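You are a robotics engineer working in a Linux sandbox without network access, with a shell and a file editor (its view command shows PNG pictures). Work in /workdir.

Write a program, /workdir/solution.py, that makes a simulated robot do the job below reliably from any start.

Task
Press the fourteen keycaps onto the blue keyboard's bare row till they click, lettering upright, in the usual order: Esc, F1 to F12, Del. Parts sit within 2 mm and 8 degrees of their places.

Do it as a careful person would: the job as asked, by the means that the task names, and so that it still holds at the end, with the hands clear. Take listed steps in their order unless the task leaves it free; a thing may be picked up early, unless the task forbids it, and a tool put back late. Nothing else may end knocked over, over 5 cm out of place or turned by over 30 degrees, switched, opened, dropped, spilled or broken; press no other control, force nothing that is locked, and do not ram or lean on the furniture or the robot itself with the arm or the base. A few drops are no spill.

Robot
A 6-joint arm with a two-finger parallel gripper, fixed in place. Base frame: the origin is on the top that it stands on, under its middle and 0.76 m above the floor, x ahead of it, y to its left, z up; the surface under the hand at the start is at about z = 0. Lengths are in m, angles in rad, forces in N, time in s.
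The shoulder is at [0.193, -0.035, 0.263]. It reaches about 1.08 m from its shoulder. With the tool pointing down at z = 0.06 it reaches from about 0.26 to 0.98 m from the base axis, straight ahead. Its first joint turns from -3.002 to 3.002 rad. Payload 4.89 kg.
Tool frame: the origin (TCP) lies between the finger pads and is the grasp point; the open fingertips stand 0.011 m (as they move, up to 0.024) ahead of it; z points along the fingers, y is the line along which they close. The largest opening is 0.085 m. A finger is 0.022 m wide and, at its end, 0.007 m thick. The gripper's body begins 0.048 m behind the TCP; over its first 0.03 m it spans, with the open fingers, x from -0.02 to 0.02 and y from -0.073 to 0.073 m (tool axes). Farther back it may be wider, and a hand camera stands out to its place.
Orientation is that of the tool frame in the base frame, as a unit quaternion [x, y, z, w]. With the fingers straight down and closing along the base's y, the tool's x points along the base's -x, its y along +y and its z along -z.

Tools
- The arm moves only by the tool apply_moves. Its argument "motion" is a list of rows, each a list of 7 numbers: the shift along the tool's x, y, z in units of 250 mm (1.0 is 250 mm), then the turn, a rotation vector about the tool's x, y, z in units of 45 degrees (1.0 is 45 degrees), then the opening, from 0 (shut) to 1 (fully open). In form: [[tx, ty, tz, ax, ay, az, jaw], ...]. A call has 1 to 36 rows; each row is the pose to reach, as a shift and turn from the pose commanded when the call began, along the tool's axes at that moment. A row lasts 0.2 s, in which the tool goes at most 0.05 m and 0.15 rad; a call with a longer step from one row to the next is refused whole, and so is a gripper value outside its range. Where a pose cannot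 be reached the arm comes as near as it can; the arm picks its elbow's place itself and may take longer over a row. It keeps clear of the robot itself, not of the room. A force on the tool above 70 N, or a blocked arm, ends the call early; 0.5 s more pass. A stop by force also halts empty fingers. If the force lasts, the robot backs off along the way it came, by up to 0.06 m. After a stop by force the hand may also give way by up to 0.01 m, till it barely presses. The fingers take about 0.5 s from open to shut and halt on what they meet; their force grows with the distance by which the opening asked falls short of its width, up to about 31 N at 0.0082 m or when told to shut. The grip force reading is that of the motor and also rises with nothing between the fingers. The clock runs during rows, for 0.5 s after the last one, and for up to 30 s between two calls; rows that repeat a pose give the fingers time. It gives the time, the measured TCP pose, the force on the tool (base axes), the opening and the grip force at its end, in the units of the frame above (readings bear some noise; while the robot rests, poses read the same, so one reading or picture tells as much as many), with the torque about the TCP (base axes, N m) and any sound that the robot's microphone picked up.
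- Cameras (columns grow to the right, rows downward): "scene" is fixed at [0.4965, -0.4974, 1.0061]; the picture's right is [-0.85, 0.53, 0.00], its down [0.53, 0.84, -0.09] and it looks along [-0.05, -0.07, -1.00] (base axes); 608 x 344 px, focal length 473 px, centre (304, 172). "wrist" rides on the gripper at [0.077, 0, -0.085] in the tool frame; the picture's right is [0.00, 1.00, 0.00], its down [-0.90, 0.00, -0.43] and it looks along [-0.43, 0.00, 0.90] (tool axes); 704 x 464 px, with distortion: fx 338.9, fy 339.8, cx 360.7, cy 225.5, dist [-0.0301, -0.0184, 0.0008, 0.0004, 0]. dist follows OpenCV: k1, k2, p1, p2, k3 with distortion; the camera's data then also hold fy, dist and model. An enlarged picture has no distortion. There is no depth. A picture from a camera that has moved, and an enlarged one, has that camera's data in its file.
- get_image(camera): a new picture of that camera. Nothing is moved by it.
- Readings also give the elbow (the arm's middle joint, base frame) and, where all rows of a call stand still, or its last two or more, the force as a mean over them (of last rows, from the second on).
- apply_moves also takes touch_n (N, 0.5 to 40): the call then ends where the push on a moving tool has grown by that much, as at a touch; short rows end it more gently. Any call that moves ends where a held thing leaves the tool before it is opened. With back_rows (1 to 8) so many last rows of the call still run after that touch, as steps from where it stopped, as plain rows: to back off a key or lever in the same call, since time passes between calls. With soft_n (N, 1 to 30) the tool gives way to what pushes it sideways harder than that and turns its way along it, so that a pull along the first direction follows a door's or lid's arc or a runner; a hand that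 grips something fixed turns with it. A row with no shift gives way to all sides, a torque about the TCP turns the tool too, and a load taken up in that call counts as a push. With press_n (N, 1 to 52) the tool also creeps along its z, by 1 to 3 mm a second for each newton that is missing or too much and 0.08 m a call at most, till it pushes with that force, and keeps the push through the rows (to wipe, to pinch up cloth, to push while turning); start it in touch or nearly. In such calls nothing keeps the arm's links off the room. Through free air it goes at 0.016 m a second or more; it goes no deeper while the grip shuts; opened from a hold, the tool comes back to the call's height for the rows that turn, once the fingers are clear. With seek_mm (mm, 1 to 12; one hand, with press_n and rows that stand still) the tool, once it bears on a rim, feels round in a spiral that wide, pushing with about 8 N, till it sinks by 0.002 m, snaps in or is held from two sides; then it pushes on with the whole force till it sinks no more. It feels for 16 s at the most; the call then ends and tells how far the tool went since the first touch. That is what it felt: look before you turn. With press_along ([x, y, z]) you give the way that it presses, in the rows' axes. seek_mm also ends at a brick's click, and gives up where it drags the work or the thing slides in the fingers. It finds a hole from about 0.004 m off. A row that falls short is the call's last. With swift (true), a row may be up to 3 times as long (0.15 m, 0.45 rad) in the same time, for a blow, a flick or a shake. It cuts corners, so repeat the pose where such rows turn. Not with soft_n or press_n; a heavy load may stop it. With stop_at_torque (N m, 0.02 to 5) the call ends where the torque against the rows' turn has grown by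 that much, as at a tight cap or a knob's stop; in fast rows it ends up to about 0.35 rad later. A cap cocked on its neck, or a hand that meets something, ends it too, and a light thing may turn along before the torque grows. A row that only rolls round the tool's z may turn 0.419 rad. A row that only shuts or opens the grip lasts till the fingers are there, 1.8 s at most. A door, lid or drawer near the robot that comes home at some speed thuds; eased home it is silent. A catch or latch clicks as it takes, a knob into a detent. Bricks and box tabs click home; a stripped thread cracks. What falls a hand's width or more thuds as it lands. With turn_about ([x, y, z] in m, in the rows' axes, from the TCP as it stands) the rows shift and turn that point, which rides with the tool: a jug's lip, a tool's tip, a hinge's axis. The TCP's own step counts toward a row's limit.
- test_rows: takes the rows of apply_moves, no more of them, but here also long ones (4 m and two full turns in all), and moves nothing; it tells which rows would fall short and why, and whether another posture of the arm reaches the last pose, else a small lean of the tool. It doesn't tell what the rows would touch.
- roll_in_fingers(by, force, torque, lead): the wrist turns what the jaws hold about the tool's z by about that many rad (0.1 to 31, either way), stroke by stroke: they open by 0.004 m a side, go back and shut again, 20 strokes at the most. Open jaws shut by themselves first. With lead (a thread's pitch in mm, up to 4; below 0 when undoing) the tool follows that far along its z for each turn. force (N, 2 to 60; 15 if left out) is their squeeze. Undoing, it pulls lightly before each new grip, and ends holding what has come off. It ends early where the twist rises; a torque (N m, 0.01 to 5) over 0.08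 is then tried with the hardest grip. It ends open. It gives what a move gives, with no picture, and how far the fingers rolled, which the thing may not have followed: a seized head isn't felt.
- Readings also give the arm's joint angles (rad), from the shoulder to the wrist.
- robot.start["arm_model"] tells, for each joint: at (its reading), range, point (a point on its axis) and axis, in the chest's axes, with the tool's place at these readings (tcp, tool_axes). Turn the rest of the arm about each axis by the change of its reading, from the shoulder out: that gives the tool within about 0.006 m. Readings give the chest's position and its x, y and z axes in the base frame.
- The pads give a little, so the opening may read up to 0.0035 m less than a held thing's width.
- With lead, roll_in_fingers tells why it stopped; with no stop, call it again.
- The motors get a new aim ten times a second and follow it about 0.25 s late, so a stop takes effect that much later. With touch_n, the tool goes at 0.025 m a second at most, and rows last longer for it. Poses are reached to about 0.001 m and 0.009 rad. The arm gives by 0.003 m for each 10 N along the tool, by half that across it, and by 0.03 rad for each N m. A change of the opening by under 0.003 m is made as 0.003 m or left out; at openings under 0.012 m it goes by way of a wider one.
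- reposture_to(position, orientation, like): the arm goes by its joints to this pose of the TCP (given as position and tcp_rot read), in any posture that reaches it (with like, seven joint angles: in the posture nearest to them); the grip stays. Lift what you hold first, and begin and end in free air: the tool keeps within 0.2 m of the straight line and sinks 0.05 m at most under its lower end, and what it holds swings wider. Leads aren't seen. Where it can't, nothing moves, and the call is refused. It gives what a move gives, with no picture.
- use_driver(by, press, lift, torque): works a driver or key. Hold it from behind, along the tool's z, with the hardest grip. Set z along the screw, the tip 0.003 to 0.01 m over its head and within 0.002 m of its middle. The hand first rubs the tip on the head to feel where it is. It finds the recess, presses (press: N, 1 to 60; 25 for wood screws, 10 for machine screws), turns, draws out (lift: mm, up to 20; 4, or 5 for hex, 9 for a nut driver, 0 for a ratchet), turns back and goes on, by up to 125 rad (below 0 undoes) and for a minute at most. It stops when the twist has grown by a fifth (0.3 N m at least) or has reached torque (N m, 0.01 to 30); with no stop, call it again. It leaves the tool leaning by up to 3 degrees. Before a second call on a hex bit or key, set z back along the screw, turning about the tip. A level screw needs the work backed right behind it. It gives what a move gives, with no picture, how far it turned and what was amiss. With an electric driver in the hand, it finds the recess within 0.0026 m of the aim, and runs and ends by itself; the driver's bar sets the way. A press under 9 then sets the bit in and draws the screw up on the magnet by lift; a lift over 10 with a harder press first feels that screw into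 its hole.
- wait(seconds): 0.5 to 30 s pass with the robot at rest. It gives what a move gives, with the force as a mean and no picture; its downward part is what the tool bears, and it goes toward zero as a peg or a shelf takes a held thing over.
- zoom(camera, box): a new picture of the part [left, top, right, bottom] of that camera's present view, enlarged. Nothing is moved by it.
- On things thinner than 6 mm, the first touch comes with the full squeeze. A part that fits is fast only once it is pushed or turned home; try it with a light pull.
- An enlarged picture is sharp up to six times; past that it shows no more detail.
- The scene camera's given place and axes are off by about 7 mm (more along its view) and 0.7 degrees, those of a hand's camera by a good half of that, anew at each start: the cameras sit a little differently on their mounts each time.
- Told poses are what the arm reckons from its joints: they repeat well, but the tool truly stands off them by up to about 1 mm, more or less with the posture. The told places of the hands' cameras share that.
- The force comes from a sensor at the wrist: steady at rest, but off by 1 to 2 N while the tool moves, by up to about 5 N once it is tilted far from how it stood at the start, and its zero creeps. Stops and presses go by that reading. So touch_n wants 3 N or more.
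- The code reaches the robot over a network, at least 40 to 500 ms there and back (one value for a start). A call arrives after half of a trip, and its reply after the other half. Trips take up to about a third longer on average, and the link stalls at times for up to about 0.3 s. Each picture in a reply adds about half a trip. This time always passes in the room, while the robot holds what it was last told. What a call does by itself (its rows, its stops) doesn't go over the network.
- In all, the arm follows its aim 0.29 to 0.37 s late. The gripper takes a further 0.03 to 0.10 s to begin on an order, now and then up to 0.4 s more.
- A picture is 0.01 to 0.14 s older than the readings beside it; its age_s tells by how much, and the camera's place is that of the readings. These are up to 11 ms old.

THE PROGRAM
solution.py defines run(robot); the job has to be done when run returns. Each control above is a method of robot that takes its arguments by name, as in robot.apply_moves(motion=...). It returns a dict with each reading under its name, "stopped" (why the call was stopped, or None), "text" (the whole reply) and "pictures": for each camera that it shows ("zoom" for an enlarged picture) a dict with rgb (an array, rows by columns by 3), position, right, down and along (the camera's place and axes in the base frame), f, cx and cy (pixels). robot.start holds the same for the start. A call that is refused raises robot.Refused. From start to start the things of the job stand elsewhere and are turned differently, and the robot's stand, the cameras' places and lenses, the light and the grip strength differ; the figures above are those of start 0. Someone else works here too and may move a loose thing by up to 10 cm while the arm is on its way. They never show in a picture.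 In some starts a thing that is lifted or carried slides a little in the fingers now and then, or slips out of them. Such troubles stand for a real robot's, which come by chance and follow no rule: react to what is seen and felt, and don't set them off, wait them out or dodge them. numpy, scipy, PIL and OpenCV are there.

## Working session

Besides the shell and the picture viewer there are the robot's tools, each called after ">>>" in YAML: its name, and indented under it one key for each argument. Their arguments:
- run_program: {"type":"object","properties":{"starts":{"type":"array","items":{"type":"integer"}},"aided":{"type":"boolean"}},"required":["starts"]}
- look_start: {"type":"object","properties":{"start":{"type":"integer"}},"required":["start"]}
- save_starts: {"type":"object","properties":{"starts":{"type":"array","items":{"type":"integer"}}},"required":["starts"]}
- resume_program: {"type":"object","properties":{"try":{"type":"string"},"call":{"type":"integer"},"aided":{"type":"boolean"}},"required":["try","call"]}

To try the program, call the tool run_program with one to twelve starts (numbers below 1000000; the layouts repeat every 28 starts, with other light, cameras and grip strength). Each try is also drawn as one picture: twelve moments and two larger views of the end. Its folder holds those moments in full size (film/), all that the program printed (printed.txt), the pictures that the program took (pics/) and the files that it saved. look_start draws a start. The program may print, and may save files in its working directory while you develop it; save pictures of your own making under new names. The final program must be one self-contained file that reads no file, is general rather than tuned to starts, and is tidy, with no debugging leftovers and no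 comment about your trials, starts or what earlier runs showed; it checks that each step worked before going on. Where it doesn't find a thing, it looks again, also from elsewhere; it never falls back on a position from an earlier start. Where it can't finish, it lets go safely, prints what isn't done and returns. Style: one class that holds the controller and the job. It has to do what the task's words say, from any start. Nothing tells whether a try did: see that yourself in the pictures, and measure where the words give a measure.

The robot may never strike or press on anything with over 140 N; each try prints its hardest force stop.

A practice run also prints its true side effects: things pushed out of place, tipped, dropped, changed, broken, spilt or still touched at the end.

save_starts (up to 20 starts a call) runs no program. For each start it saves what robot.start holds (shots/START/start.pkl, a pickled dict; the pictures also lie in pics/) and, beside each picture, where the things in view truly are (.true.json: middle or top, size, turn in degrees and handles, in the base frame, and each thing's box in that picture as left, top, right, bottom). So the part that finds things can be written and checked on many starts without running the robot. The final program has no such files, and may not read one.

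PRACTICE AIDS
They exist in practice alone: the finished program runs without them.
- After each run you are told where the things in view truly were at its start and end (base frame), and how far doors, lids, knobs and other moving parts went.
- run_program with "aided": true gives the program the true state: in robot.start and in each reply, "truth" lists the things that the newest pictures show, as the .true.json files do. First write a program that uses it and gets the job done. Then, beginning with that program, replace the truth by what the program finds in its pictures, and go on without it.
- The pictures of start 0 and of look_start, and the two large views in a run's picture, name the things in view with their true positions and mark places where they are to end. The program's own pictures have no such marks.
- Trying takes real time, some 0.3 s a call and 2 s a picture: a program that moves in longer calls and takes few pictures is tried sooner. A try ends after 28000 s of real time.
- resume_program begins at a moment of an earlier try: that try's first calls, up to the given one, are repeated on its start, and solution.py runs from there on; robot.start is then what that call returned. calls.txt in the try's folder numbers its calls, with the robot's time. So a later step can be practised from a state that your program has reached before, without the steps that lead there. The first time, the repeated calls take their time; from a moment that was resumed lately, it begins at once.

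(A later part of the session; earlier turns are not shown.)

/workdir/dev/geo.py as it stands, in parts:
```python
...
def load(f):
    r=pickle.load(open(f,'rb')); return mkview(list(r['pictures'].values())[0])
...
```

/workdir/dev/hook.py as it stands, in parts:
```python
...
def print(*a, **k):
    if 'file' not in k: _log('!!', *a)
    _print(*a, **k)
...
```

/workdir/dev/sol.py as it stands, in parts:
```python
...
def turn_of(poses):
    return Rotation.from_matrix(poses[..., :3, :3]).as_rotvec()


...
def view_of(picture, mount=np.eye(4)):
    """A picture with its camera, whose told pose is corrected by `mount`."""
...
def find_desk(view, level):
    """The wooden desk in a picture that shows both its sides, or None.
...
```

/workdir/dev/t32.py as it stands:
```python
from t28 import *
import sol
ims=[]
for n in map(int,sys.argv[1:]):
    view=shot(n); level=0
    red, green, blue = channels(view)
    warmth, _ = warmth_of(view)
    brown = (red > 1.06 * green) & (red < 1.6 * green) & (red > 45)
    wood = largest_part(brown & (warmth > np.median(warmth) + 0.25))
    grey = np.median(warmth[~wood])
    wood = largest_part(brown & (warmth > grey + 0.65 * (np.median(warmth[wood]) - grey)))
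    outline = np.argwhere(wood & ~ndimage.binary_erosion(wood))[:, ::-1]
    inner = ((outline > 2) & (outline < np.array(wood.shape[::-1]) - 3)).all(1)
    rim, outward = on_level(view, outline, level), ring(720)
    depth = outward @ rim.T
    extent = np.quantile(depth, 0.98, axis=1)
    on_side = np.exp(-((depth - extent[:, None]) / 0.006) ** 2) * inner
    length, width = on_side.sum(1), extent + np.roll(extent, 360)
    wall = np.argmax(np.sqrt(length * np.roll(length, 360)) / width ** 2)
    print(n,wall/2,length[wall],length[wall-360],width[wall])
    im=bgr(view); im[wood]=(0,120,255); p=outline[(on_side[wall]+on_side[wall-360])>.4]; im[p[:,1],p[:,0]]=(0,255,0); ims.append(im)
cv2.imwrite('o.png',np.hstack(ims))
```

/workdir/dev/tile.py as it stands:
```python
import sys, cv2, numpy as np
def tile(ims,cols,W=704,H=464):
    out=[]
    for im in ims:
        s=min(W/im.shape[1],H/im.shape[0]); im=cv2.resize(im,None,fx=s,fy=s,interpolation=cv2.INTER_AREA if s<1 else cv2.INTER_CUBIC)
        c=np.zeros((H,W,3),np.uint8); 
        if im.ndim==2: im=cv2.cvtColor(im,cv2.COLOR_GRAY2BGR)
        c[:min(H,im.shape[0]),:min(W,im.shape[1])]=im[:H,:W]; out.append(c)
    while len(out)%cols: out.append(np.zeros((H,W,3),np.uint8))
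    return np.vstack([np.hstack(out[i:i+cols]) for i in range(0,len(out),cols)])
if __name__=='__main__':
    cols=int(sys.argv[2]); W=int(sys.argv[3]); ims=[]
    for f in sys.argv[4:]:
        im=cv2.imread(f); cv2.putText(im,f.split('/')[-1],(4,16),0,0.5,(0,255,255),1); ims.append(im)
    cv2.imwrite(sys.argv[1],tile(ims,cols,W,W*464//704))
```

```bash
cd /workdir/dev; cat t28.py sol.py; cat > t37.py <<'E'
from lib import *
from PIL import Image
def rp(d,name):
    p=json.load(open(f'{d}/pics/{name}.json')); p['rgb']=np.array(Image.open(f'{d}/pics/{name}.png').convert('RGB')); return view_of(p)
if __name__=='__main__':
  for nm in ('000_scene','001_scene'):
    v=rp('/workdir/runs/047_start330',nm); f=find_desk(v,0)
    print(nm, f and (np.degrees(turn_of(f[0])[2]), f[1]))
E
python3 t37.py; python3 t32.py 330
```

```text
from lib import *
def shot(n):
    s=pickle.load(open(f'/workdir/shots/{n}/start.pkl','rb')); v=view_of(s['pictures']['scene']); v.s=s
    T=json.load(open(f'/workdir/shots/{n}/pics/000_scene.true.json')); v.T=T if isinstance(T,list) else T['things']; return v
NS=sorted(int(x) for x in os.listdir('/workdir/shots'))
if __name__=='__main__':
    out=[]
    for n in NS:
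        v=shot(n); f=find_desk(v); kb=[t for t in v.T if 'keyboard' in t['name']]
        el=np.degrees(np.arcsin(-v.pose[2,2]))
        out.append((n%28,n,el,v.pose[2,3],*( [np.degrees(turn_of(f[0])[2]),*(f[1][1:]*1e3)] if f else [np.nan]*4)))
    out.sort()
    for L in range(28):
        print(L,' | '.join(f'{o[1]} e{o[2]:.0f} {o[4]:.0f} {o[5]:.0f} {o[6]:.0f} {o[7]:.0f}' for o in out if o[0]==L))
"""Press the fourteen keycaps onto the bare row of the blue keyboard, from Esc to Del.

Poses are 4x4 matrices in the base frame, and most helpers take stacks of them. A cap's frame lies
in the middle of its foot, x along its lettering and z through its top. The row's frame lies in the
middle of the bare row, x from Esc to Del, at the level of a seated cap's foot.
"""
import base64
import itertools
import zlib
from collections import defaultdict
from types import SimpleNamespace

import cv2
import numpy as np
from numpy.linalg import inv, norm
from scipy import ndimage
from scipy.optimize import least_squares
from scipy.spatial.transform import Rotation

# The keyboard, its caps and their surroundings (m).
LABELS = ['Esc'] + [f'F{n}' for n in range(1, 13)] + ['Del']
TUMBLED = -1                                # stands for the number of a cap whose lettering faces away
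SEATS = 0.01905 * np.array([-7.5, -6, -5, -4, -3, -1.5, -0.5, 0.5, 1.5, 3, 4, 5, 6, 7.5])
CASE = (-0.163, 0.163, -0.125, 0.019)       # left, right, front, back in the row's frame
KEYS = (-0.153, 0.153, -0.117, -0.021)
ROW_HEIGHT, CASE_HEIGHT, KEYS_HEIGHT = 0.0243, 0.0183, 0.033
CAP_FOOT, CAP_TOP, CAP_HEIGHT = 0.0182, 0.0143, 0.0116
CORNERS = np.array([(x * side / 2, y * side / 2, z) for side, z in ((CAP_FOOT, 0), (CAP_TOP, CAP_HEIGHT))
                    for x, y in ((1, 1), (-1, 1), (-1, -1), (1, -1))])
TRAY_FLOOR, TRAY_RIM = 0.004, 0.007
LEDGES = np.array([0, TRAY_FLOOR, CASE_HEIGHT, 0.022, 0.026, 0.03, KEYS_HEIGHT, 0.036])   # where a cap may come to lie

# The desk stands in a corner, with a bench along its other side and a shelf over the back of that.
DESK_LENGTH, DESK_WIDTH = 0.88, 0.57
BENCH_STEPS = [(0.0, 0.021), (0.03, 0.08), (0.11, 0.19)]    # beyond its edge, height kept free
SHELF_DEPTH, SHELF_HEIGHT = 0.24, 0.39

# The lettering of the caps: 14 patches of 44 x 44 cells with five shades of ink.
LETTER_CELL = 0.0003
LETTERS = np.frombuffer(zlib.decompress(base64.b64decode('''
eNrtXYFy6ygMjCT//zefDQYErEC+pO9eeqLTmdbeOiDLWrTI9PWK9sONuLUdVo7WyIGVuzmw42cT2djuFIlcH0TqFzawlLp0
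9z39cn3jPshxXZLSeUrXoYZQY+OMzV0+/4IziER4slnGnv27BzcOJZ/MLXUx/20aG8L2dmApH7LFps5yMkQ5Ve092iz/wtfR
MrZqNNXfs8Pn8avbt7UOYLPSpJjwNgoP94KltXQ+o8s9PvQ9Ri7dDSAe8d/StFsMHrIMVb3nvYd90odo3+diQyPNkhu3ubGM
6BFi7/gOscq3qF4UYwc/TcTGXuzluU5sMoYPm9ufxp68WtoOCx/zP4xNN5b+Y5u9iSW/TyrL0ArL8Kl6iO2dQB2bPSRa8HG0
vzY9hU9touPxGeYVxw4JJsKy4WoAm+OZpASmu3LKZPr+col46TojdvZ8RnEVYJlLRiRbrBmvV9jx3AJL2A4mFNi3PLnqHB/T
VdgICQBqYQVAM3aa9snsOJYdMBRi2ZBP2OBNermw0rneEtvTse72T2FfM+UGHQcfR/vuBJmqmKhyZSMa5DhWgvLgEQBLgiPJ
zSBdfpxj+q2ATpIvpiqSMURBrMBYRyBWU9NKd9guhrIPS/uxlbmRYJvN+TEfgAwJP+ZPsASmRuN964YtfjtMhoBYJWevsWfA
0hL1GluP7PuQR3uammXvD3wYKytkzR/Qc4HiLMn9bPgYNqg4+Dja17qYfsqnFV1Dr4aStYm9WXnWq9PH9X0A8vZSR/Rh05qi
+LB8HfVhKXGbDytlmXWP5XwMYcd8k26MrO+FtB64sFx6BbHKeVoPjLHV2V6VKs65BvE9tVjYQcxItcceC2zz/jwU3mvbYB61
wKZzrwdYWsztBmw/k1rwbnBy8HG0L5Grh/XjKWX26MrAfx5j+/w4rwlfnaM+Tzc0R/bowasQ9xEsCHwWlkGSY2ikYBWy6L9d
fizOeyGVzs+/E6CRDtiaf9NAJrwKHzxj0421GE58Gv8eS3lqYPXBWAagrVZcbTZJ97xZP974rxKOhrUDGGcpAnDwcfDx/0Ov
5o6myaFXl6i816u13+306pujs1BLq+REHUJa8WFwLA3L4wArVhH3jLXVWAtLPKgRNpZRrJ71aj5WGmn/mGcsG9orwLKl6fZ6
tRoB0IoPMmwmHq3Yxpr3bXvdRo+e9Yt7AZkPhxZPRliFnsIC+ZgwH7PrlYFowcfRvp2OL4bADI01aNOBHmOH9eNeSPTpfWP8
lc2aJft1RHHqk1NOLUumnpVWcSmZpb6a6frqJIRNkj2Jvc6aaZTXWVg0kZGaH+evFT0ZdhCkVxhYWKZlrjO4sWytPnzgKL+F
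xTVboVQHH0f7MsEalGH+SD2XdjvZ5MestUFeR88aoGCuZ8Re+ii2URD7an2k5FueWh9hEVc9l/GSGKrRsjRSguvH6dUqhnn3
nB/bNrPUeVfdFUM6WtVoPcE667nK+82+ei6Rt+u5BKXHaak7iDb4OPj49/Expfwqh/Z36qvpAR8DDgB8PGfHlu5Ztonw1GIL
TGR3sVq2WIZc/QEOaGamFR9TMSwdCDtzbOWLDbbeN5GdXl201/PnrV5dvO81FT3tarF3te56erLRlfXmLDvevOclk8QPte1j
4eumtj0+QyYfR/wNPg4+jvbDTs414pCKPkPVq3ZWnrYlaTFNGldwzQepBcUrrqpXZjudO52sQZ3Lnk8Ay3o7Kqnr2Iyw3ZHD
jy37UXX7UnH/otMSO2RfH8M+6YNlhyc2kzqvoy02l7uTdY+51lSX8jY9gZBp3UOVt0mfyfaS8Cg10fwaf7Tg4+DjaF/Exy01
1+S85uPxndcFH7+GkLrjY7GxHR9zfuHJwk5H3sEaXAixBse+jX3Sh5+yw7/EiuZjRc6042MZa+YWfBzbcQQfBx9H+z18TPCF
ZMjH4z5hCz7ObxzJYeRZHR9L3faZHXzML2+uN1HGFktdf1dc2FWrbTiWx0osG8uHm48HqXg1Np7f5l3kvJP1LE1B6mZa2/x4
roW2+XjGBh8HHwcfR/vrmoo62zCkMpdWzWI4lYxbSsHFNohNW4xY4AF7zwX0plRtBAir6pD0P14wsKTlTlFLswBbDufCbmpT
AoTNP5NaCN1hWb1/Rhts/c8V9T9F2P2VfitH2w5lL5TmJT1WevtyH5qW961Sdl2ZHv2BZbxT1Kxt+xnVgga2sM1/iz/w0F/M
z6Q3xgvqDj4OPrbaP0l1VUI=
''')), np.uint8).reshape(14, 44, 44).astype(np.float32) / 4
INKED = ndimage.binary_dilation(LETTERS.any(0), iterations=2)

# The arm and the hand (m, rad).
SHOULDER = np.array([0.06, 0.0, 0.263])
SIDE_STEP, UPPER_ARM, FOREARM, WRIST, HAND = 0.134, 0.425, 0.3922, 0.1, 0.2421
JOINT_LOW = np.array([-2.9, -0.75, -1.0, -1.1, 0.32, -3.055])
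JOINT_HIGH = np.array([2.9, 1.9, 4.0, 4.7, 2.82, 3.055])
LEAST_SPAN, MOST_SPAN = 0.152, 0.815        # from the shoulder to the wrist
STAND = np.array([                          # middles and half sizes of its plate, its mast and the arm's foot
    [(0, -0.041, 0.05), (0.155, 0.18, 0.06)], [(-0.09, -0.17, 0.5), (0.025, 0.025, 0.5)],
    [(0.06, 0, 0.2), (0.06, 0.06, 0.12)]])
FULL_OPENING, TIP, PAD_FLAT, PAD_CORNER = 0.085, 0.0244, 0.007, 0.004
HAND_BALLS = np.array(                      # x, y, z in the tool's frame, and radius
    [(0, side * y, z, 0.018) for side in (-1, 1) for y, z in ((.03, -.02), (.05, -.05), (.052, -.075))]
    + [(0, 0, -0.08, 0.035), (-0.042, 0, -0.1, 0.028), (0.082, 0, -0.099, 0.024)]
    + [(0, 0, z, 0.044) for z in (-0.12, -0.16, -0.2, -0.24, -0.275)])
ARM_RADII = [0.048] * 3 + [0.065] * 4 + [0.058] * 3 + [0.052] * 3   # wrist, forearm's ends, upper arm, forearm

# How the job is done (m, N).
GRIP_HEIGHT = 0.004         # of the fingertips over the foot of a held cap
OPEN, RELEASE = 0.027, 0.024
HOVER = 0.05
TOUCH, FIRM_PUSH, HARDEST_PUSH = 4.0, 30.0, 50.0
TIPPING_TURN = 1.2          # turns a tumbled cap over onto its next face
LIKELY, LEGIBLE, SURE = 0.75, 0.85, 0.95    # scores of a reading
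FINGER_LINE = 255           # the fingers show below this line of the wrist camera's picture
MAP_CELL, MAP_HALF = 0.002, 1.4
UP = np.array([0.0, 0.0, 1.0])


# ---------------------------------------------------------------------------------- geometry

def pose(position=(0, 0, 0), turn=(0, 0, 0)):
    """The poses with these positions and rotation vectors."""
    position, turn = np.broadcast_arrays(np.array(position, float), np.array(turn, float))
    result = np.zeros(position.shape[:-1] + (4, 4))
    matrices = Rotation.from_rotvec(turn.reshape(-1, 3).copy()).as_matrix()
    result[..., :3, :3] = matrices.reshape(position.shape + (3,))
    result[..., :3, 3] = position
    result[..., 3, 3] = 1
    return result


def spin(angle, axis=UP):
    return pose(turn=np.multiply.outer(angle, axis))


def lifted(poses, height):
    return pose(np.multiply.outer(height, UP)) @ poses


def turn_of(poses):
    return Rotation.from_matrix(poses[..., :3, :3]).as_rotvec()


def place_of(poses):
    return poses[..., :3, 3]


def apply(poses, points):
    return np.asarray(points) @ poses[..., :3, :3].swapaxes(-1, -2) + poses[..., None, :3, 3]


def gap(first, second):
    """The distance and the angle between poses."""
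    step = inv(first) @ second
    return norm(place_of(step), axis=-1), norm(turn_of(step), axis=-1)


def between(first, second, shares):
    step = inv(first) @ second
    return first @ pose(np.multiply.outer(shares, place_of(step)), np.multiply.outer(shares, turn_of(step)))


def unit(vectors):
    return vectors / np.maximum(norm(vectors, axis=-1, keepdims=True), 1e-9)


def dot(first, second):
    return (first * second).sum(-1)


def ring(count):
    angles = np.arange(count) * 2 * np.pi / count
    return np.c_[np.cos(angles), np.sin(angles), np.zeros(count)]


def lattice(count, cell):
    """A square of points round the origin, laid out as a picture seen from above."""
    x, y = np.meshgrid(*[(np.arange(count) - (count - 1) / 2) * cell] * 2)
    return np.stack([x, -y, 0 * x], -1)


def within(points, box, margin=0.0):
    x, y = points[..., 0], points[..., 1]
    return (x > box[0] - margin) & (x < box[1] + margin) & (y > box[2] - margin) & (y < box[3] + margin)


# ---------------------------------------------------------------------------------- the arm

def arm_for(tools):
    """Joint angles (elbow up), the middles of balls that fill the arm and its leeway to its limits (m)."""
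    x, z = tools[..., :3, 0], tools[..., :3, 2]
    last = place_of(tools) - HAND * z - SHOULDER
    radius = np.maximum(norm(last[..., :2], axis=-1), SIDE_STEP)
    base = np.arctan2(last[..., 1], last[..., 0]) - np.arcsin(SIDE_STEP / radius)
    ahead = np.stack([np.cos(base), np.sin(base), 0 * base], -1)
    left = np.cross(UP, ahead)
    link = unit(np.cross(z, left))
    middle = last - WRIST * link
    out, high = dot(middle, ahead), middle[..., 2]
    cosine = (out ** 2 + high ** 2 - UPPER_ARM ** 2 - FOREARM ** 2) / (2 * UPPER_ARM * FOREARM)
    elbow = np.arccos(np.clip(cosine, -1, 1))
    upper = np.arctan2(out, high) - np.arctan2(FOREARM * np.sin(elbow), UPPER_ARM + FOREARM * np.cos(elbow))
    angles = np.stack([base, upper, elbow,
                       upper + elbow - np.arctan2(-link[..., 2], dot(link, ahead)),
                       np.arctan2(dot(z, np.cross(left, link)), dot(z, left)),
                       np.arctan2(dot(z, np.cross(x, link)), -dot(link, x))], -1)
    leeway = np.min([0.2 * np.minimum(angles - JOINT_LOW, JOINT_HIGH - angles).min(-1), radius - SIDE_STEP - 0.02,
                     np.hypot(out, np.maximum(high, 0)) - LEAST_SPAN, MOST_SPAN - np.hypot(out, high)], 0)
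    bend = UPPER_ARM * (np.sin(upper)[..., None] * ahead + np.cos(upper)[..., None] * UP)
    end = middle - SIDE_STEP * left
    balls = ([middle - side * left for side in (-0.02, 0.03, 0.08, SIDE_STEP)]
             + [bend + side * left for side in (-0.02, 0.07, 0.16)]
             + [share * bend + SIDE_STEP * left for share in (0.3, 0.5, 0.75)]
             + [bend + share * (end - bend) for share in (0.25, 0.5, 0.75)])
    return angles, SHOULDER + np.stack(balls, -2), leeway


def strain(tools):
    """What it costs to work so near to the arm's limits."""
    return 1.3 * (1 - np.sqrt(np.clip(arm_for(tools)[2] / 0.03, 0, 1)))


def tool_for(angles):
    """The tool's poses at these joint angles."""
    base, upper, elbow, pitch, lean, roll = np.moveaxis(angles, -1, 0)
    y_axis = (0, 1, 0)
    return (pose(SHOULDER) @ spin(base) @ pose((0, SIDE_STEP, 0)) @ spin(upper, y_axis)
            @ pose(UP * UPPER_ARM) @ spin(elbow, y_axis) @ pose(UP * FOREARM) @ spin(-pitch, y_axis)
            @ pose((WRIST, 0, 0)) @ spin(-lean - np.pi / 2, (1, 0, 0)) @ spin(roll + np.pi) @ pose(UP * HAND))


def finger_points(opening):
    """Points on the outline of the fingers' lower ends, in the tool's frame."""
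    pad = [(x, thick, TIP - back) for thick in (0.0005, 0.004, 0.0075)
           for x, back in ((0, 0), (.0035, 0), (.007, 0), (.01, .0012), (.011, .004), (.011, .012))]
    link = [(x, thick, TIP - back) for x in (0, 0.0075) for thick, back in ((.011, .007), (.014, .01), (.017, .024))]
    points = np.array(pad + link) + (0, opening / 2, 0)
    return np.vstack([points * (x, y, 1) for x in (-1, 1) for y in (-1, 1)])


def leaning(lean, pivot):
    """Poses in which the pads' ends just touch a face (z into it), their point `pivot` over its middle."""
    height = PAD_CORNER + (PAD_FLAT - abs(pivot)) * abs(np.sin(lean))
    return (pose(np.outer(-height, UP)) @ spin(lean, (0, 1, 0))
            @ pose(np.c_[-pivot, 0 * pivot, np.full_like(pivot, PAD_CORNER - TIP)]))


def pushes_on(cap):
    """The poses in which the shut fingers bear on the middle of a cap's top, and how awkward each is."""
    turn, lean = np.array(list(itertools.product(
        np.arange(16) * np.pi / 8, np.radians([0, -15, 15, -25, 25, -35, 35, 45, 55])))).T
    top = cap @ pose(UP * CAP_HEIGHT) @ spin(turn) @ spin(np.pi, (0, 1, 0))
    return top @ leaning(lean, -PAD_FLAT * np.sign(lean)), 0.2 * (lean != 0) + (lean / 0.7) ** 2


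def grips_on(cap):
    """The ways to take a cap by two opposite sides.

    The hand may lean about its closing line, and that line may be askew to the sides, as the cap
    turns into line when the fingers shut. Gives the tool's poses, the cap's pose in the tool once
    it is held, the openings needed and how awkward each grip is.
    """
    quarter, lean, skew = np.array(list(itertools.product(
        np.arange(4) * np.pi / 2, np.radians(np.arange(-10, 56, 5)), np.radians([0, -15, 15, -28, 28])))).T
    across = (cap @ spin(quarter))[:, :3, 1]
    down = unit(across * across[:, 2:] - UP)
    square = pose(np.tile(middle_of(cap), (len(lean), 1)))
    square[:, :3, :3] = np.stack([np.cross(across, down), across, down], -1)
    hand = pose(UP * (CAP_HEIGHT / 2 - GRIP_HEIGHT)) @ leaning(lean, -PAD_FLAT * np.clip(lean / 0.45, -1, 1))
    held = inv(square @ hand) @ cap
    usable = abs(across[:, 2]) < 0.55
    slant = abs(lean_of(held) - 0.15) / 0.6
    cost = slant * np.minimum(slant, 1.4) + 3.5 * (skew != 0) + 4 * abs(skew) + 4 * abs(across[:, 2])
    return SimpleNamespace(tool=(square @ spin(skew) @ hand)[usable], held=held[usable],
                           opening=(OPEN + 0.012 * abs(skew))[usable], cost=cost[usable])


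def middle_of(cap):
    return apply(cap, [UP * CAP_HEIGHT / 2])[0]


def lean_of(held):
    """How far the hand leans against a cap that is held so; above zero its camera is over the cap."""
    return np.arctan2(held[..., 0, 2], -held[..., 2, 2])


def tip_height(held):
    """How far the pads end above the foot of a cap that is held so."""
    corners = [(x, 0, TIP - PAD_CORNER) for x in (-PAD_FLAT, PAD_FLAT)]
    return apply(inv(held), corners)[..., 2].min(-1) - PAD_CORNER


# ---------------------------------------------------------------------------------- pictures

def view_of(picture, mount=np.eye(4)):
    """A picture with its camera, whose told pose is corrected by `mount`."""
    axes = Rotation.from_matrix(np.column_stack([picture[key] for key in ('right', 'down', 'along')]))
    told = pose(picture['position'], axes.as_rotvec())
    lens = np.array([[picture['f'], 0, picture['cx'] - 0.5],
                     [0, picture.get('fy', picture['f']), picture['cy'] - 0.5], [0, 0, 1]])
    return SimpleNamespace(image=np.asarray(picture['rgb'], np.float32), told=told, pose=told @ mount,
< truncated lines 293-1003 >
...gap(grip.held, grips.held)[1] < 0.04)
        cost[~(self.can_stand(grips.tool, 0.005) & self.can_stand(lifted(grips.tool, HOVER), 0.005))] = np.inf
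        best = cost.argmin()
        if cost[best] > 30:
            del self.loose[number]
            raise RuntimeError('there is no room or reach to grip it')
        return SimpleNamespace(tool=grips.tool[best], held=grips.held[best], opening=grips.opening[best],
                               hemmed_in=blocked[best] > 0.005)

    def look_again(self, number):
        """Renews the pose of a loose cap that lies just under the hand."""
        middle = middle_of(self.loose.pop(number))
        view = self.picture()
        self.register(self.read(view, middle))
        if number not in self.loose:
            self.read_all(view)
        if number not in self.loose:
            raise RuntimeError('it does not lie where it was thought to')

    def drag_clear(self, number):
        """Draws a cap that leaves the fingers no room out into the open, under the shut fingertips."""
        corners = apply(self.loose[number], CORNERS)
        top = np.r_[corners[:, :2].mean(0), corners[:, 2].max()]
        spots = self.free_spots(without=number)
        goal = self.come_over(pose(top - UP * CAP_HEIGHT))
        shift = pose(0.02 * unit((spots[norm(spots - top, axis=1).argmin()] - top) * (1, 1, 0)))
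        if self.feel_down(lifted(goal, -0.003), 0.008):
            bearing = lifted(self.aim, -0.001)
            self.move(self.line_to(bearing, 0.001) + self.line_to(shift @ bearing, 0.003, bearing))
            self.loose[number] = shift @ self.loose[number]
        self.rise(0.03)

    def pick(self, number):
        """Takes a loose cap, after a fresh look at it from just above."""
        grip = self.choose_grip(number)
        for _ in range(4):
            self.opening = grip.opening
            self.travel(lifted(grip.tool, HOVER))
            self.look_again(number)
            grip = self.choose_grip(number)
            distance, angle = gap(self.aim, lifted(grip.tool, HOVER))
            if grip.hemmed_in and self.loose[number][2, 3] < self.level + CASE_HEIGHT - 0.001:
                self.drag_clear(number)
                grip = self.choose_grip(number)
            elif distance < 0.015 and angle < 0.3:
                break
        else:
            self.travel(lifted(grip.tool, HOVER))
        self.tried[number].append(grip)
        self.opening = grip.opening
        touched = self.feel_down(grip.tool, 0.007)
        cap = self.loose[number]
        if apply(self.tool, finger_points(0))[:, 2].min() > apply(cap, CORNERS)[:, 2].max() - 0.0035:
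            raise RuntimeError('the fingers met something on the way down')
        self.set_opening(0.0)
        if not self.gripping():
            raise RuntimeError('the fingers did not shut on it')
        self.held, self.carried = inv(self.tool) @ grip.tool @ grip.held, number
        del self.loose[number]
        self.hold_width = self.width if cap[2, 2] > np.cos(0.1) and not touched else None
        self.rise(HOVER)
        self.check_hold(self.picture())

    def gripping(self):
        return 0.012 < self.width < 0.021

    def check_hold(self, view):
        """Sees how the cap sits in the fingers now. If it has slid, the grip is no longer fit for seating;
        as its sides taper, that shows in the opening too."""
        if self.hold_width is None:
            return
        cap = self.tool @ self.held
        close = self.close_up(view, apply(cap, [UP * CAP_HEIGHT])[0])
        slack = np.where(abs(self.held[1, :2]) > 0.7, 0.1, 0.02)
        reading = read_cap(close, cap, slack, np.linspace(-0.24, 0.24, 5), [self.carried])
        if (reading.score < LEGIBLE or abs(self.width - self.hold_width) > 0.00045
                or abs(reading.pose[2, 3] - cap[2, 3]) > 0.0035 or reading.pose[:3, 2] @ cap[:3, 2] < np.cos(0.12)):
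            self.hold_width = None
        else:
            self.held = inv(self.tool) @ drawn_to(close, reading.pose, cap[2, 3])

    def free_spots(self, without=None):
        """Points on the desk and on the trays round which the ground is known to be even and bare."""
        self.update_relief(without)
        window = round(0.066 / MAP_CELL)
        ground = np.where(self.wood == 0, np.float32(1), self.relief)
        brush = np.ones((window, window), np.uint8)
        even = (cv2.dilate(ground, brush) == cv2.erode(ground, brush)) & (ground >= 0) & (ground < 0.01)
        spots = lattice(101, 0.025).reshape(-1, 3)
        spots = spots[even[self.cell_of(spots)] & (abs(norm(spots - SHOULDER * (1, 1, 0), axis=1) - 0.6) < 0.27)]
        if len(spots) == 0:
            raise RuntimeError('there is no free spot')
        spots[:, 2] = self.level + np.minimum(self.relief[self.cell_of(spots)], TRAY_FLOOR)
        return spots

    def set_down(self, tilt=0.0):
        """Sets the held cap on a free spot, upright or tilted so as far as the hand can, and turned so
        that it can be taken for seating from there."""
        spots = self.free_spots()
        detour = norm(spots - place_of(self.tool), axis=1) + norm(spots - place_of(self.seat(self.carried)), axis=1)
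        caps = (pose(spots[np.argsort(detour)[:120:3]])[:, None] @ spin(np.arange(16) * np.pi / 8)).reshape(-1, 4, 4)
        grips = grips_on(np.eye(4))
        seating = grips.cost + self.seating(self.carried, grips.held)[1]
        onward = np.full(len(caps), 20.0)
        for index in np.argsort(seating)[:4]:
            again = caps @ grips.tool[index]
            fine = self.can_stand(again)
            onward[fine] = np.minimum(onward, seating[index] + self.effort(again))[fine]
        lean, middle = lean_of(self.held), middle_of(self.held)
        tilts = np.unique(lean - np.clip(lean - tilt, [-0.75, -0.5, -0.2], [1.0, 0.7, 0.35]))
        helds = pose(middle, np.outer(tilts, (0, 1, 0))) @ pose(-middle) @ self.held
        tools = caps @ inv(helds)[:, None]
        cost = onward + 20 * abs(tilts - tilt)[:, None] + self.effort(tools)
        cost += 2 * norm(place_of(caps - self.tool), axis=1)
        cost[~(self.can_stand(tools, 0.004) & self.can_stand(lifted(tools, HOVER), 0.004))] = np.inf
        if not np.isfinite(cost).any():
            raise RuntimeError('there is no free spot to set it down')
        way, spot = np.unravel_index(cost.argmin(), cost.shape)
        self.held = helds[way]
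        self.travel(lifted(tools[way, spot], HOVER))
        self.feel_down(lifted(tools[way, spot], -0.004), 0.012)
        self.let_go(OPEN + 0.005, HOVER)
        self.loose[self.carried] = caps[spot]

    def let_go(self, opening, height):
        self.loose[self.carried], self.held = self.tool @ self.held, None
        self.set_opening(opening)
        self.rise(height)

    def locate_seat(self, number, view):
        """Shifts the row onto a seat's stem as it shows now; False if the keyboard is not where it was."""
        level = self.row[2, 3]
        stems = apply(inv(self.row), on_level(view, find_stems(view, level), level))
        offsets = stems[:, None, :2] - np.outer(SEATS, (1, 0))
        mine = norm(offsets[:, number], axis=1)
        astray = within(stems, CASE) & (norm(offsets[:, self.bare()], axis=2).min(1) > 0.007)
        if not len(stems) or mine.min() > 0.005 or astray.sum() > 1:
            return False
        self.row = self.row @ pose((*offsets[mine.argmin(), number], 0))
        return True

    def set_on_switch(self, number):
        """Sets the held cap lightly on its switch; False if it is not held in a way that allows that."""
        sighted = False
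        for _ in range(4):
            (goal,), (cost,) = self.seating(number, self.held[None], 0.0005)
            if self.hold_width is None or np.isinf(cost):
                return False
            if sighted:
                break
            self.travel(self.sighting_pose(goal, self.held))
            view = self.picture()
            self.check_hold(view)
            sighted = self.locate_seat(number, view)
            if not sighted and self.hold_width:
                self.fit_row([self.find_row()], calibrate=False)
        else:
            raise RuntimeError('its switch cannot be seen')
        self.clicked = False
        self.feel_down(lifted(goal, -0.003), 0.0095)
        if not self.clicked and self.tool[2, 3] > goal[2, 3] + 0.0035:
            self.rise(0.03)
            return False
        self.let_go(RELEASE, 0.03)
        return True

    def on_switch(self, number):
        """Whether a cap that was just looked at lies on its own switch, lettering upright."""
        off = inv(self.seat(number)) @ self.loose[number]
        return norm(place_of(off)) < 0.006 and norm(turn_of(off)) < 0.2 and abs(turn_of(off)[2]) < 0.1

    def come_over(self, cap, other_than=None):
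        """Brings the shut fingers over a cap, and gives the pose in which they bear on its top."""
        tools, cost = pushes_on(cap)
        cost += 2 * self.effort(tools) + 300 * np.maximum(-0.002 - self.finger_room(tools, 0), 0)
        if other_than is not None:
            cost += gap(other_than, tools)[1] < 0.8
        cost[~(self.can_stand(tools, 0.004) & self.can_stand(lifted(tools, 0.02), 0.004))] = np.inf
        if np.isinf(cost.min()):
            raise RuntimeError('its top is out of reach')
        self.travel(lifted(tools[cost.argmin()], 0.02))
        self.set_opening(0.0)
        return tools[cost.argmin()]

    def press(self, number):
        """Presses a cap that lies on its switch with the shut fingers, till it clicks."""
        goal = None
        for _ in range(2):
            goal = self.come_over(self.seat(number), other_than=goal)
            self.push(goal)
            self.rise(0.025)
            if self.clicked:
                return
        raise RuntimeError('it does not click')

    def push(self, goal):
        """Creeps down, pushing harder step by step. The fingertips keep their spot, as they would tip
        the cap and jam it, but under a firm push they rock it a little before they push harder still."""
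        idle, step = self.force, 0.001
        self.feel_down(lifted(goal, -0.002), 0.008)
        spot = apply(self.tool, [UP * TIP])[0]
        for limit, rocking in zip(np.linspace(FIRM_PUSH + 3, HARDEST_PUSH, 35), itertools.cycle(0.0007 * ring(5))):
            load, height = self.force - idle, self.tool[2, 3] - goal[2, 3]
            if self.clicked or height < -0.005 or (height > 0.0035 and load[2] > 15):
                return
            shift = 0.7 * (spot - apply(self.tool, [UP * TIP])[0]) + 0.0001 * load + rocking * (load[2] > FIRM_PUSH)
            shift[2] = -step * np.clip((limit - load[2]) / 5, -1, 1)
            deeper = pose(shift) @ self.aim
            self.move(self.line_to(deeper, 0.0004) + [deeper])
            step = np.clip(step * 5 / max(self.force[2] - idle[2] - load[2], 2.5), 0.0008, 0.0025)

    def find_cap(self, number):
        """Looks for a cap; one that has tumbled is set upright, a quarter turn at a time."""
        for _ in range(4):
            self.survey({number})
            if number in self.loose:
                return
            if TUMBLED not in self.loose:
                break
            self.pick(TUMBLED)
            tilt = lean_of(self.held) - np.arcsin(self.tool[2, 0])
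            self.set_down(tilt - np.sign(tilt) * TIPPING_TURN)
            self.tried[TUMBLED].clear()
            del self.loose[TUMBLED]
        raise RuntimeError('it was not found')

    def fit(self, number):
        """One go at fitting a cap."""
        self.find_cap(number)
        for _ in range(3):
            self.pick(number)
            if self.set_on_switch(number):
                break
            self.set_down()
        else:
            raise RuntimeError('no grip on it suits its seat')
        self.look_again(number)
        if not self.on_switch(number):
            raise RuntimeError('it did not stay on its switch')
        if not self.clicked:
            self.press(number)
        self.seated.add(number)
        del self.loose[number]
        self.update_relief()

    # ------------------------------------------------------------------ the whole job

    def get_clear(self):
        """Gets the hand clear after a mishap, with any cap in it set down."""
        if self.held is None and self.opening == 0:
            self.set_opening(max(self.width + 0.006, RELEASE))
        self.rise(np.clip(HOVER - self.finger_room(self.tool, OPEN), 0, HOVER))
        if self.held is not None:
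            self.set_down()

    def persist(self, name, tries, step, *arguments):
        """Does a step, starting over after each mishap, and tells whether it got done."""
        for _ in range(tries):
            try:
                if self.troubled:
                    self.get_clear()
                self.troubled = False
                step(*arguments)
                return True
            except (RuntimeError, ValueError, self.robot.Refused) as trouble:
                print(f'{name}: {trouble}')
                self.troubled = True
        return False

    def check_row(self):
        """Takes caps off the list of fitted ones where a stem shows bare after all."""
        view = self.look_at(place_of(self.row), 0.26, self.row[:3, 0])
        if view is None:
            raise RuntimeError('it cannot be seen')
        level = self.row[2, 3]
        stems = on_level(view, find_stems(view, level), level)
        for number in list(self.seated):
            if (norm(stems - place_of(self.seat(number)), axis=1) < 0.004).any():
                self.seated.remove(number)

    def withdraw(self):
        """Leaves the hand empty, open and clear of the work."""
        if self.held is not None:
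            self.feel_down(lifted(self.tool, self.level - self.tool[2, 3]), 0.07)
            self.held = None
        self.set_opening(OPEN)
        self.rise(np.clip(self.level + 0.13 - self.tool[2, 3], 0.002, 0.1))

    def run(self):
        if self.persist('Desk', 2, self.find_work) and self.persist('Keyboard', 3, self.calibrate):
            self.persist('Caps', 3, self.survey, set(self.bare()))
            for _ in range(2):
                for number in self.bare():
                    self.persist(LABELS[number], 6, self.fit, number)
                self.persist('Row', 2, self.check_row)
                if not self.bare():
                    break
        self.troubled = False
        self.persist('Hand', 2, self.withdraw)
        missing = [LABELS[number] for number in self.bare()]
        print('Not fitted: ' + ', '.join(missing) if missing else 'All fourteen caps clicked into place.')


def run(robot):
    KeycapFitter(robot).run()
000_scene (np.float64(-43.75000000000004), array([-0.13,  0.75,  0.52,  1.08]))
001_scene (np.float64(-43.75000000000004), array([-0.13,  0.75,  0.52,  1.08]))
330 46.0 159.31313968507112 312.7230185289229 0.5578735654461197
```

>>> save_starts:
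  starts: [1000,1001,1002,1003,1004,1005,1006,1007,1008,1009,1010,1011,1012,1013,1014,1015,1016,1017,1018,1019]

```text
shots/1000: start.pkl, pics/000_scene.true.json, pics/000_wrist.true.json
shots/1001: start.pkl, pics/000_scene.true.json, pics/000_wrist.true.json
shots/1002: start.pkl, pics/000_scene.true.json, pics/000_wrist.true.json
shots/1003: start.pkl, pics/000_scene.true.json, pics/000_wrist.true.json
shots/1004: start.pkl, pics/000_scene.true.json, pics/000_wrist.true.json
shots/1005: start.pkl, pics/000_scene.true.json, pics/000_wrist.true.json
shots/1006: start.pkl, pics/000_scene.true.json, pics/000_wrist.true.json
shots/1007: start.pkl, pics/000_scene.true.json, pics/000_wrist.true.json
shots/1008: start.pkl, pics/000_scene.true.json, pics/000_wrist.true.json
shots/1009: start.pkl, pics/000_scene.true.json, pics/000_wrist.true.json
shots/1010: start.pkl, pics/000_scene.true.json, pics/000_wrist.true.json
shots/1011: start.pkl, pics/000_scene.true.json, pics/000_wrist.true.json
shots/1012: start.pkl, pics/000_scene.true.json, pics/000_wrist.true.json
shots/1013: start.pkl, pics/000_scene.true.json, pics/000_wrist.true.json
shots/1014: start.pkl, pics/000_scene.true.json, pics/000_wrist.true.json
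shots/1015: start.pkl, pics/000_scene.true.json, pics/000_wrist.true.json
shots/1016: start.pkl, pics/000_scene.true.json, pics/000_wrist.true.json
shots/1017: start.pkl, pics/000_scene.true.json, pics/000_wrist.true.json
shots/1018: start.pkl, pics/000_scene.true.json, pics/000_wrist.true.json
shots/1019: start.pkl, pics/000_scene.true.json, pics/000_wrist.true.json
```

>>> save_starts:
  starts: [1020,1021,1022,1023,1024,1025,1026,1027,1028,1029,1030,1031,1032,1033,1034,1035,1036,1037,1038,1039]

```text
shots/1020: start.pkl, pics/000_scene.true.json, pics/000_wrist.true.json
shots/1021: start.pkl, pics/000_scene.true.json, pics/000_wrist.true.json
shots/1022: start.pkl, pics/000_scene.true.json, pics/000_wrist.true.json
shots/1023: start.pkl, pics/000_scene.true.json, pics/000_wrist.true.json
shots/1024: start.pkl, pics/000_scene.true.json, pics/000_wrist.true.json
shots/1025: start.pkl, pics/000_scene.true.json, pics/000_wrist.true.json
shots/1026: start.pkl, pics/000_scene.true.json, pics/000_wrist.true.json
shots/1027: start.pkl, pics/000_scene.true.json, pics/000_wrist.true.json
shots/1028: start.pkl, pics/000_scene.true.json, pics/000_wrist.true.json
shots/1029: start.pkl, pics/000_scene.true.json, pics/000_wrist.true.json
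shots/1030: start.pkl, pics/000_scene.true.json, pics/000_wrist.true.json
shots/1031: start.pkl, pics/000_scene.true.json, pics/000_wrist.true.json
shots/1032: start.pkl, pics/000_scene.true.json, pics/000_wrist.true.json
shots/1033: start.pkl, pics/000_scene.true.json, pics/000_wrist.true.json
shots/1034: start.pkl, pics/000_scene.true.json, pics/000_wrist.true.json
shots/1035: start.pkl, pics/000_scene.true.json, pics/000_wrist.true.json
shots/1036: start.pkl, pics/000_scene.true.json, pics/000_wrist.true.json
shots/1037: start.pkl, pics/000_scene.true.json, pics/000_wrist.true.json
shots/1038: start.pkl, pics/000_scene.true.json, pics/000_wrist.true.json
shots/1039: start.pkl, pics/000_scene.true.json, pics/000_wrist.true.json
```

>>> save_starts:
  starts: [1040,1041,1042,1043,1044,1045,1046,1047,1048,1049,1050,1051,1052,1053,1054,1055,1056,1057,1058,1059]

```text
shots/1040: start.pkl, pics/000_scene.true.json, pics/000_wrist.true.json
shots/1041: start.pkl, pics/000_scene.true.json, pics/000_wrist.true.json
shots/1042: start.pkl, pics/000_scene.true.json, pics/000_wrist.true.json
shots/1043: start.pkl, pics/000_scene.true.json, pics/000_wrist.true.json
shots/1044: start.pkl, pics/000_scene.true.json, pics/000_wrist.true.json
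shots/1045: start.pkl, pics/000_scene.true.json, pics/000_wrist.true.json
shots/1046: start.pkl, pics/000_scene.true.json, pics/000_wrist.true.json
shots/1047: start.pkl, pics/000_scene.true.json, pics/000_wrist.true.json
shots/1048: start.pkl, pics/000_scene.true.json, pics/000_wrist.true.json
shots/1049: start.pkl, pics/000_scene.true.json, pics/000_wrist.true.json
shots/1050: start.pkl, pics/000_scene.true.json, pics/000_wrist.true.json
shots/1051: start.pkl, pics/000_scene.true.json, pics/000_wrist.true.json
shots/1052: start.pkl, pics/000_scene.true.json, pics/000_wrist.true.json
shots/1053: start.pkl, pics/000_scene.true.json, pics/000_wrist.true.json
shots/1054: start.pkl, pics/000_scene.true.json, pics/000_wrist.true.json
shots/1055: start.pkl, pics/000_scene.true.json, pics/000_wrist.true.json
shots/1056: start.pkl, pics/000_scene.true.json, pics/000_wrist.true.json
shots/1057: start.pkl, pics/000_scene.true.json, pics/000_wrist.true.json
shots/1058: start.pkl, pics/000_scene.true.json, pics/000_wrist.true.json
shots/1059: start.pkl, pics/000_scene.true.json, pics/000_wrist.true.json
```

>>> save_starts:
  starts: [1060,1061,1062,1063,1064,1065,1066,1067,1068,1069,1070,1071,1072,1073,1074,1075,1076,1077,1078,1079]

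```text
shots/1060: start.pkl, pics/000_scene.true.json, pics/000_wrist.true.json
shots/1061: start.pkl, pics/000_scene.true.json, pics/000_wrist.true.json
shots/1062: start.pkl, pics/000_scene.true.json, pics/000_wrist.true.json
shots/1063: start.pkl, pics/000_scene.true.json, pics/000_wrist.true.json
shots/1064: start.pkl, pics/000_scene.true.json, pics/000_wrist.true.json
shots/1065: start.pkl, pics/000_scene.true.json, pics/000_wrist.true.json
shots/1066: start.pkl, pics/000_scene.true.json, pics/000_wrist.true.json
shots/1067: start.pkl, pics/000_scene.true.json, pics/000_wrist.true.json
shots/1068: start.pkl, pics/000_scene.true.json, pics/000_wrist.true.json
shots/1069: start.pkl, pics/000_scene.true.json, pics/000_wrist.true.json
shots/1070: start.pkl, pics/000_scene.true.json, pics/000_wrist.true.json
shots/1071: start.pkl, pics/000_scene.true.json, pics/000_wrist.true.json
shots/1072: start.pkl, pics/000_scene.true.json, pics/000_wrist.true.json
shots/1073: start.pkl, pics/000_scene.true.json, pics/000_wrist.true.json
shots/1074: start.pkl, pics/000_scene.true.json, pics/000_wrist.true.json
shots/1075: start.pkl, pics/000_scene.true.json, pics/000_wrist.true.json
shots/1076: start.pkl, pics/000_scene.true.json, pics/000_wrist.true.json
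shots/1077: start.pkl, pics/000_scene.true.json, pics/000_wrist.true.json
shots/1078: start.pkl, pics/000_scene.true.json, pics/000_wrist.true.json
shots/1079: start.pkl, pics/000_scene.true.json, pics/000_wrist.true.json
```

>>> save_starts:
  starts: [1080,1081,1082,1083,1084,1085,1086,1087,1088,1089,1090,1091,1092,1093,1094,1095,1096,1097,1098,1099]

```text
shots/1080: start.pkl, pics/000_scene.true.json, pics/000_wrist.true.json
shots/1081: start.pkl, pics/000_scene.true.json, pics/000_wrist.true.json
shots/1082: start.pkl, pics/000_scene.true.json, pics/000_wrist.true.json
shots/1083: start.pkl, pics/000_scene.true.json, pics/000_wrist.true.json
shots/1084: start.pkl, pics/000_scene.true.json, pics/000_wrist.true.json
shots/1085: start.pkl, pics/000_scene.true.json, pics/000_wrist.true.json
shots/1086: start.pkl, pics/000_scene.true.json, pics/000_wrist.true.json
shots/1087: start.pkl, pics/000_scene.true.json, pics/000_wrist.true.json
shots/1088: start.pkl, pics/000_scene.true.json, pics/000_wrist.true.json
shots/1089: start.pkl, pics/000_scene.true.json, pics/000_wrist.true.json
shots/1090: start.pkl, pics/000_scene.true.json, pics/000_wrist.true.json
shots/1091: start.pkl, pics/000_scene.true.json, pics/000_wrist.true.json
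shots/1092: start.pkl, pics/000_scene.true.json, pics/000_wrist.true.json
shots/1093: start.pkl, pics/000_scene.true.json, pics/000_wrist.true.json
shots/1094: start.pkl, pics/000_scene.true.json, pics/000_wrist.true.json
shots/1095: start.pkl, pics/000_scene.true.json, pics/000_wrist.true.json
shots/1096: start.pkl, pics/000_scene.true.json, pics/000_wrist.true.json
shots/1097: start.pkl, pics/000_scene.true.json, pics/000_wrist.true.json
shots/1098: start.pkl, pics/000_scene.true.json, pics/000_wrist.true.json
shots/1099: start.pkl, pics/000_scene.true.json, pics/000_wrist.true.json
```

>>> save_starts:
  starts: [1100,1101,1102,1103,1104,1105,1106,1107,1108,1109,1110,1111,1112,1113,1114,1115,1116,1117,1118,1119]

```text
shots/1100: start.pkl, pics/000_scene.true.json, pics/000_wrist.true.json
shots/1101: start.pkl, pics/000_scene.true.json, pics/000_wrist.true.json
shots/1102: start.pkl, pics/000_scene.true.json, pics/000_wrist.true.json
shots/1103: start.pkl, pics/000_scene.true.json, pics/000_wrist.true.json
shots/1104: start.pkl, pics/000_scene.true.json, pics/000_wrist.true.json
shots/1105: start.pkl, pics/000_scene.true.json, pics/000_wrist.true.json
shots/1106: start.pkl, pics/000_scene.true.json, pics/000_wrist.true.json
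shots/1107: start.pkl, pics/000_scene.true.json, pics/000_wrist.true.json
shots/1108: start.pkl, pics/000_scene.true.json, pics/000_wrist.true.json
shots/1109: start.pkl, pics/000_scene.true.json, pics/000_wrist.true.json
shots/1110: start.pkl, pics/000_scene.true.json, pics/000_wrist.true.json
shots/1111: start.pkl, pics/000_scene.true.json, pics/000_wrist.true.json
shots/1112: start.pkl, pics/000_scene.true.json, pics/000_wrist.true.json
shots/1113: start.pkl, pics/000_scene.true.json, pics/000_wrist.true.json
shots/1114: start.pkl, pics/000_scene.true.json, pics/000_wrist.true.json
shots/1115: start.pkl, pics/000_scene.true.json, pics/000_wrist.true.json
shots/1116: start.pkl, pics/000_scene.true.json, pics/000_wrist.true.json
shots/1117: start.pkl, pics/000_scene.true.json, pics/000_wrist.true.json
shots/1118: start.pkl, pics/000_scene.true.json, pics/000_wrist.true.json
shots/1119: start.pkl, pics/000_scene.true.json, pics/000_wrist.true.json
```

>>> save_starts:
  starts: [1120,1121,1122,1123,1124,1125,1126,1127,1128,1129,1130,1131,1132,1133,1134,1135,1136,1137,1138,1139]

```text
shots/1120: start.pkl, pics/000_scene.true.json, pics/000_wrist.true.json
shots/1121: start.pkl, pics/000_scene.true.json, pics/000_wrist.true.json
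shots/1122: start.pkl, pics/000_scene.true.json, pics/000_wrist.true.json
shots/1123: start.pkl, pics/000_scene.true.json, pics/000_wrist.true.json
shots/1124: start.pkl, pics/000_scene.true.json, pics/000_wrist.true.json
shots/1125: start.pkl, pics/000_scene.true.json, pics/000_wrist.true.json
shots/1126: start.pkl, pics/000_scene.true.json, pics/000_wrist.true.json
shots/1127: start.pkl, pics/000_scene.true.json, pics/000_wrist.true.json
shots/1128: start.pkl, pics/000_scene.true.json, pics/000_wrist.true.json
shots/1129: start.pkl, pics/000_scene.true.json, pics/000_wrist.true.json
shots/1130: start.pkl, pics/000_scene.true.json, pics/000_wrist.true.json
shots/1131: start.pkl, pics/000_scene.true.json, pics/000_wrist.true.json
shots/1132: start.pkl, pics/000_scene.true.json, pics/000_wrist.true.json
shots/1133: start.pkl, pics/000_scene.true.json, pics/000_wrist.true.json
shots/1134: start.pkl, pics/000_scene.true.json, pics/000_wrist.true.json
shots/1135: start.pkl, pics/000_scene.true.json, pics/000_wrist.true.json
shots/1136: start.pkl, pics/000_scene.true.json, pics/000_wrist.true.json
shots/1137: start.pkl, pics/000_scene.true.json, pics/000_wrist.true.json
shots/1138: start.pkl, pics/000_scene.true.json, pics/000_wrist.true.json
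shots/1139: start.pkl, pics/000_scene.true.json, pics/000_wrist.true.json
```

>>> save_starts:
  starts: [1140,1141,1142,1143,1144,1145,1146,1147,1148,1149,1150,1151,1152,1153,1154,1155,1156,1157,1158,1159]

```text
shots/1140: start.pkl, pics/000_scene.true.json, pics/000_wrist.true.json
shots/1141: start.pkl, pics/000_scene.true.json, pics/000_wrist.true.json
shots/1142: start.pkl, pics/000_scene.true.json, pics/000_wrist.true.json
shots/1143: start.pkl, pics/000_scene.true.json, pics/000_wrist.true.json
shots/1144: start.pkl, pics/000_scene.true.json, pics/000_wrist.true.json
shots/1145: start.pkl, pics/000_scene.true.json, pics/000_wrist.true.json
shots/1146: start.pkl, pics/000_scene.true.json, pics/000_wrist.true.json
shots/1147: start.pkl, pics/000_scene.true.json, pics/000_wrist.true.json
shots/1148: start.pkl, pics/000_scene.true.json, pics/000_wrist.true.json
shots/1149: start.pkl, pics/000_scene.true.json, pics/000_wrist.true.json
shots/1150: start.pkl, pics/000_scene.true.json, pics/000_wrist.true.json
shots/1151: start.pkl, pics/000_scene.true.json, pics/000_wrist.true.json
shots/1152: start.pkl, pics/000_scene.true.json, pics/000_wrist.true.json
shots/1153: start.pkl, pics/000_scene.true.json, pics/000_wrist.true.json
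shots/1154: start.pkl, pics/000_scene.true.json, pics/000_wrist.true.json
shots/1155: start.pkl, pics/000_scene.true.json, pics/000_wrist.true.json
shots/1156: start.pkl, pics/000_scene.true.json, pics/000_wrist.true.json
shots/1157: start.pkl, pics/000_scene.true.json, pics/000_wrist.true.json
shots/1158: start.pkl, pics/000_scene.true.json, pics/000_wrist.true.json
shots/1159: start.pkl, pics/000_scene.true.json, pics/000_wrist.true.json
```

```bash
cd /workdir/dev; cat build.py; head -c 500 ../shots/330/pics/000_scene.true.json
```

```text
import sys,os
R='/workdir/'
parts=[p for p in ('a_head.py','b_vision.py','c_job.py') if os.path.exists(R+'src/'+p)]
s=''.join(open(R+'src/'+p).read() for p in parts).replace('@LETTERS@',open(R+'tmp/letters.txt').read())
open(R+'dev/sol.py','w').write(s)
for h in sys.argv[1:]: s+='\n'+open(R+'dev/'+h).read()
if len(parts)==3: open(R+'solution.py','w').write(s)
{"time_s": 0.0, "things": [{"name": "blue keyboard", "centre": [0.767, 0.34, -0.003], "size": [0.326, 0.144, 0.033], "yaw": -142.0, "tilt": 0, "foot_top_z": [-0.02, 0.013], "box": [184, 130, 259, 278]}, {"name": "keycap", "centre": [0.511, 0.436, -0.01], "size": [0.018, 0.018, 0.012], "yaw": 168.0, "tilt": 0, "foot_top_z": [-0.016, -0.004], "box": [323, 142, 334, 153]}, {"name": "keycap", "centre": [0.576, 0.526, -0.01], "size": [0.018, 0.018, 0.012], "yaw": -48.0, "tilt": 0, "foot_top_z": [-0.0
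```

```bash
cd /workdir/dev; sed -i "s/kb\[0\].get('middle')/kb[0]['centre']/" t38.py; time J=2 OMP_NUM_THREADS=1 python3 t38.py 2>&1 | tail -40
```

```text
1 1 el 32 [   89.     162.85 -1075.44  -523.19] med [   89.75   121.04 -1076.94  -524.6 ] kb 51.0335538372993 
1 1065 el 15 [   89.25   193.45 -1071.83  -536.39] med [   89.75   121.04 -1076.94  -524.6 ] kb 88.21918291839941 there is no clear way
1 1149 el 36 [   90.5    144.13 -1076.31  -525.52] med [   89.75   121.04 -1076.94  -524.6 ] kb 59.640920110048214 
4 1096 el 82 [-179.25  225.38 -206.59  359.4 ] med [   0.    645.88 -340.01  223.92] kb 14.841070989075941 there is no clear way
6 1014 el 48 [   89.75   139.56 -1062.27  -518.9 ] med [   89.75    99.36 -1081.25  -525.59] kb 65.32236100243712 
10 38 el 37 [ 134.75  183.48 -949.52 -411.36] med [ 134.75  164.48 -984.55 -424.85] kb 60.03837246733486 
10 122 el 14 [ 139.5   170.77 -917.8  -386.5 ] med [ 134.75  164.48 -984.55 -424.85] kb 108.07620428230987 
10 1130 el 45 [ 134.75  190.35 -949.14 -408.09] med [ 134.75  164.48 -984.55 -424.85] kb 59.7041682742636 
11 1047 el 31 [   89.5    216.16 -1129.48  -586.75] med [   90.     149.19 -1133.96  -577.65] kb 68.90817534455374 
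12 1104 el 33 [   89.5    192.01 -1080.09  -557.83] med [   90.     152.78 -1132.01  -571.53] kb 74.20818493084211 
13 1049 el 81 [   1.    650.1  -355.62  217.69] med [   0.25  651.   -346.69  221.03] kb 5.421168612561534 there is no clear way
15 211 el 49 [  134.5    192.63 -1135.28  -580.3 ] med [  135.     145.33 -1128.87  -572.64] kb 55.614479476250246 
18 1054 el 86 [   0.25  653.69 -360.97  205.4 ] med [  -0.    653.29 -346.69  220.66] kb 17.531444908217104 there is no clear way
18 1110 el 73 [  90.25  214.91 -657.36 -153.47] med [  -0.    653.29 -346.69  220.66] kb 12.32590195699771 
22 22 el 38 [  134.5    152.64 -1060.3   -517.19] med [  135.      95.76 -1075.59  -520.57] kb 62.95150136788978 
22 218 el 34 [  134.25   155.9  -1065.69  -520.18] med [  135.      95.76 -1075.59  -520.57] kb 56.79917024469603 
22 330 el 85 [ -43.75  746.87  524.7  1083.32] med [  135.      95.76 -1075.59  -520.57] kb 20.146607090514788 its sides were not found
24 1088 el 80 [ -89.75  743.69  552.39 1052.08] med [   90.      93.89 -1088.17  -528.54] kb 16.603460114425285 its sides were not found
27 1119 el 36 [ 135.    189.95 -980.   -437.2 ] med [ 135.    144.06 -984.45 -431.84] kb 47.08650119449043 
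281 shots
real	2m40.795s
user	4m39.041s
sys	0m27.375s
```

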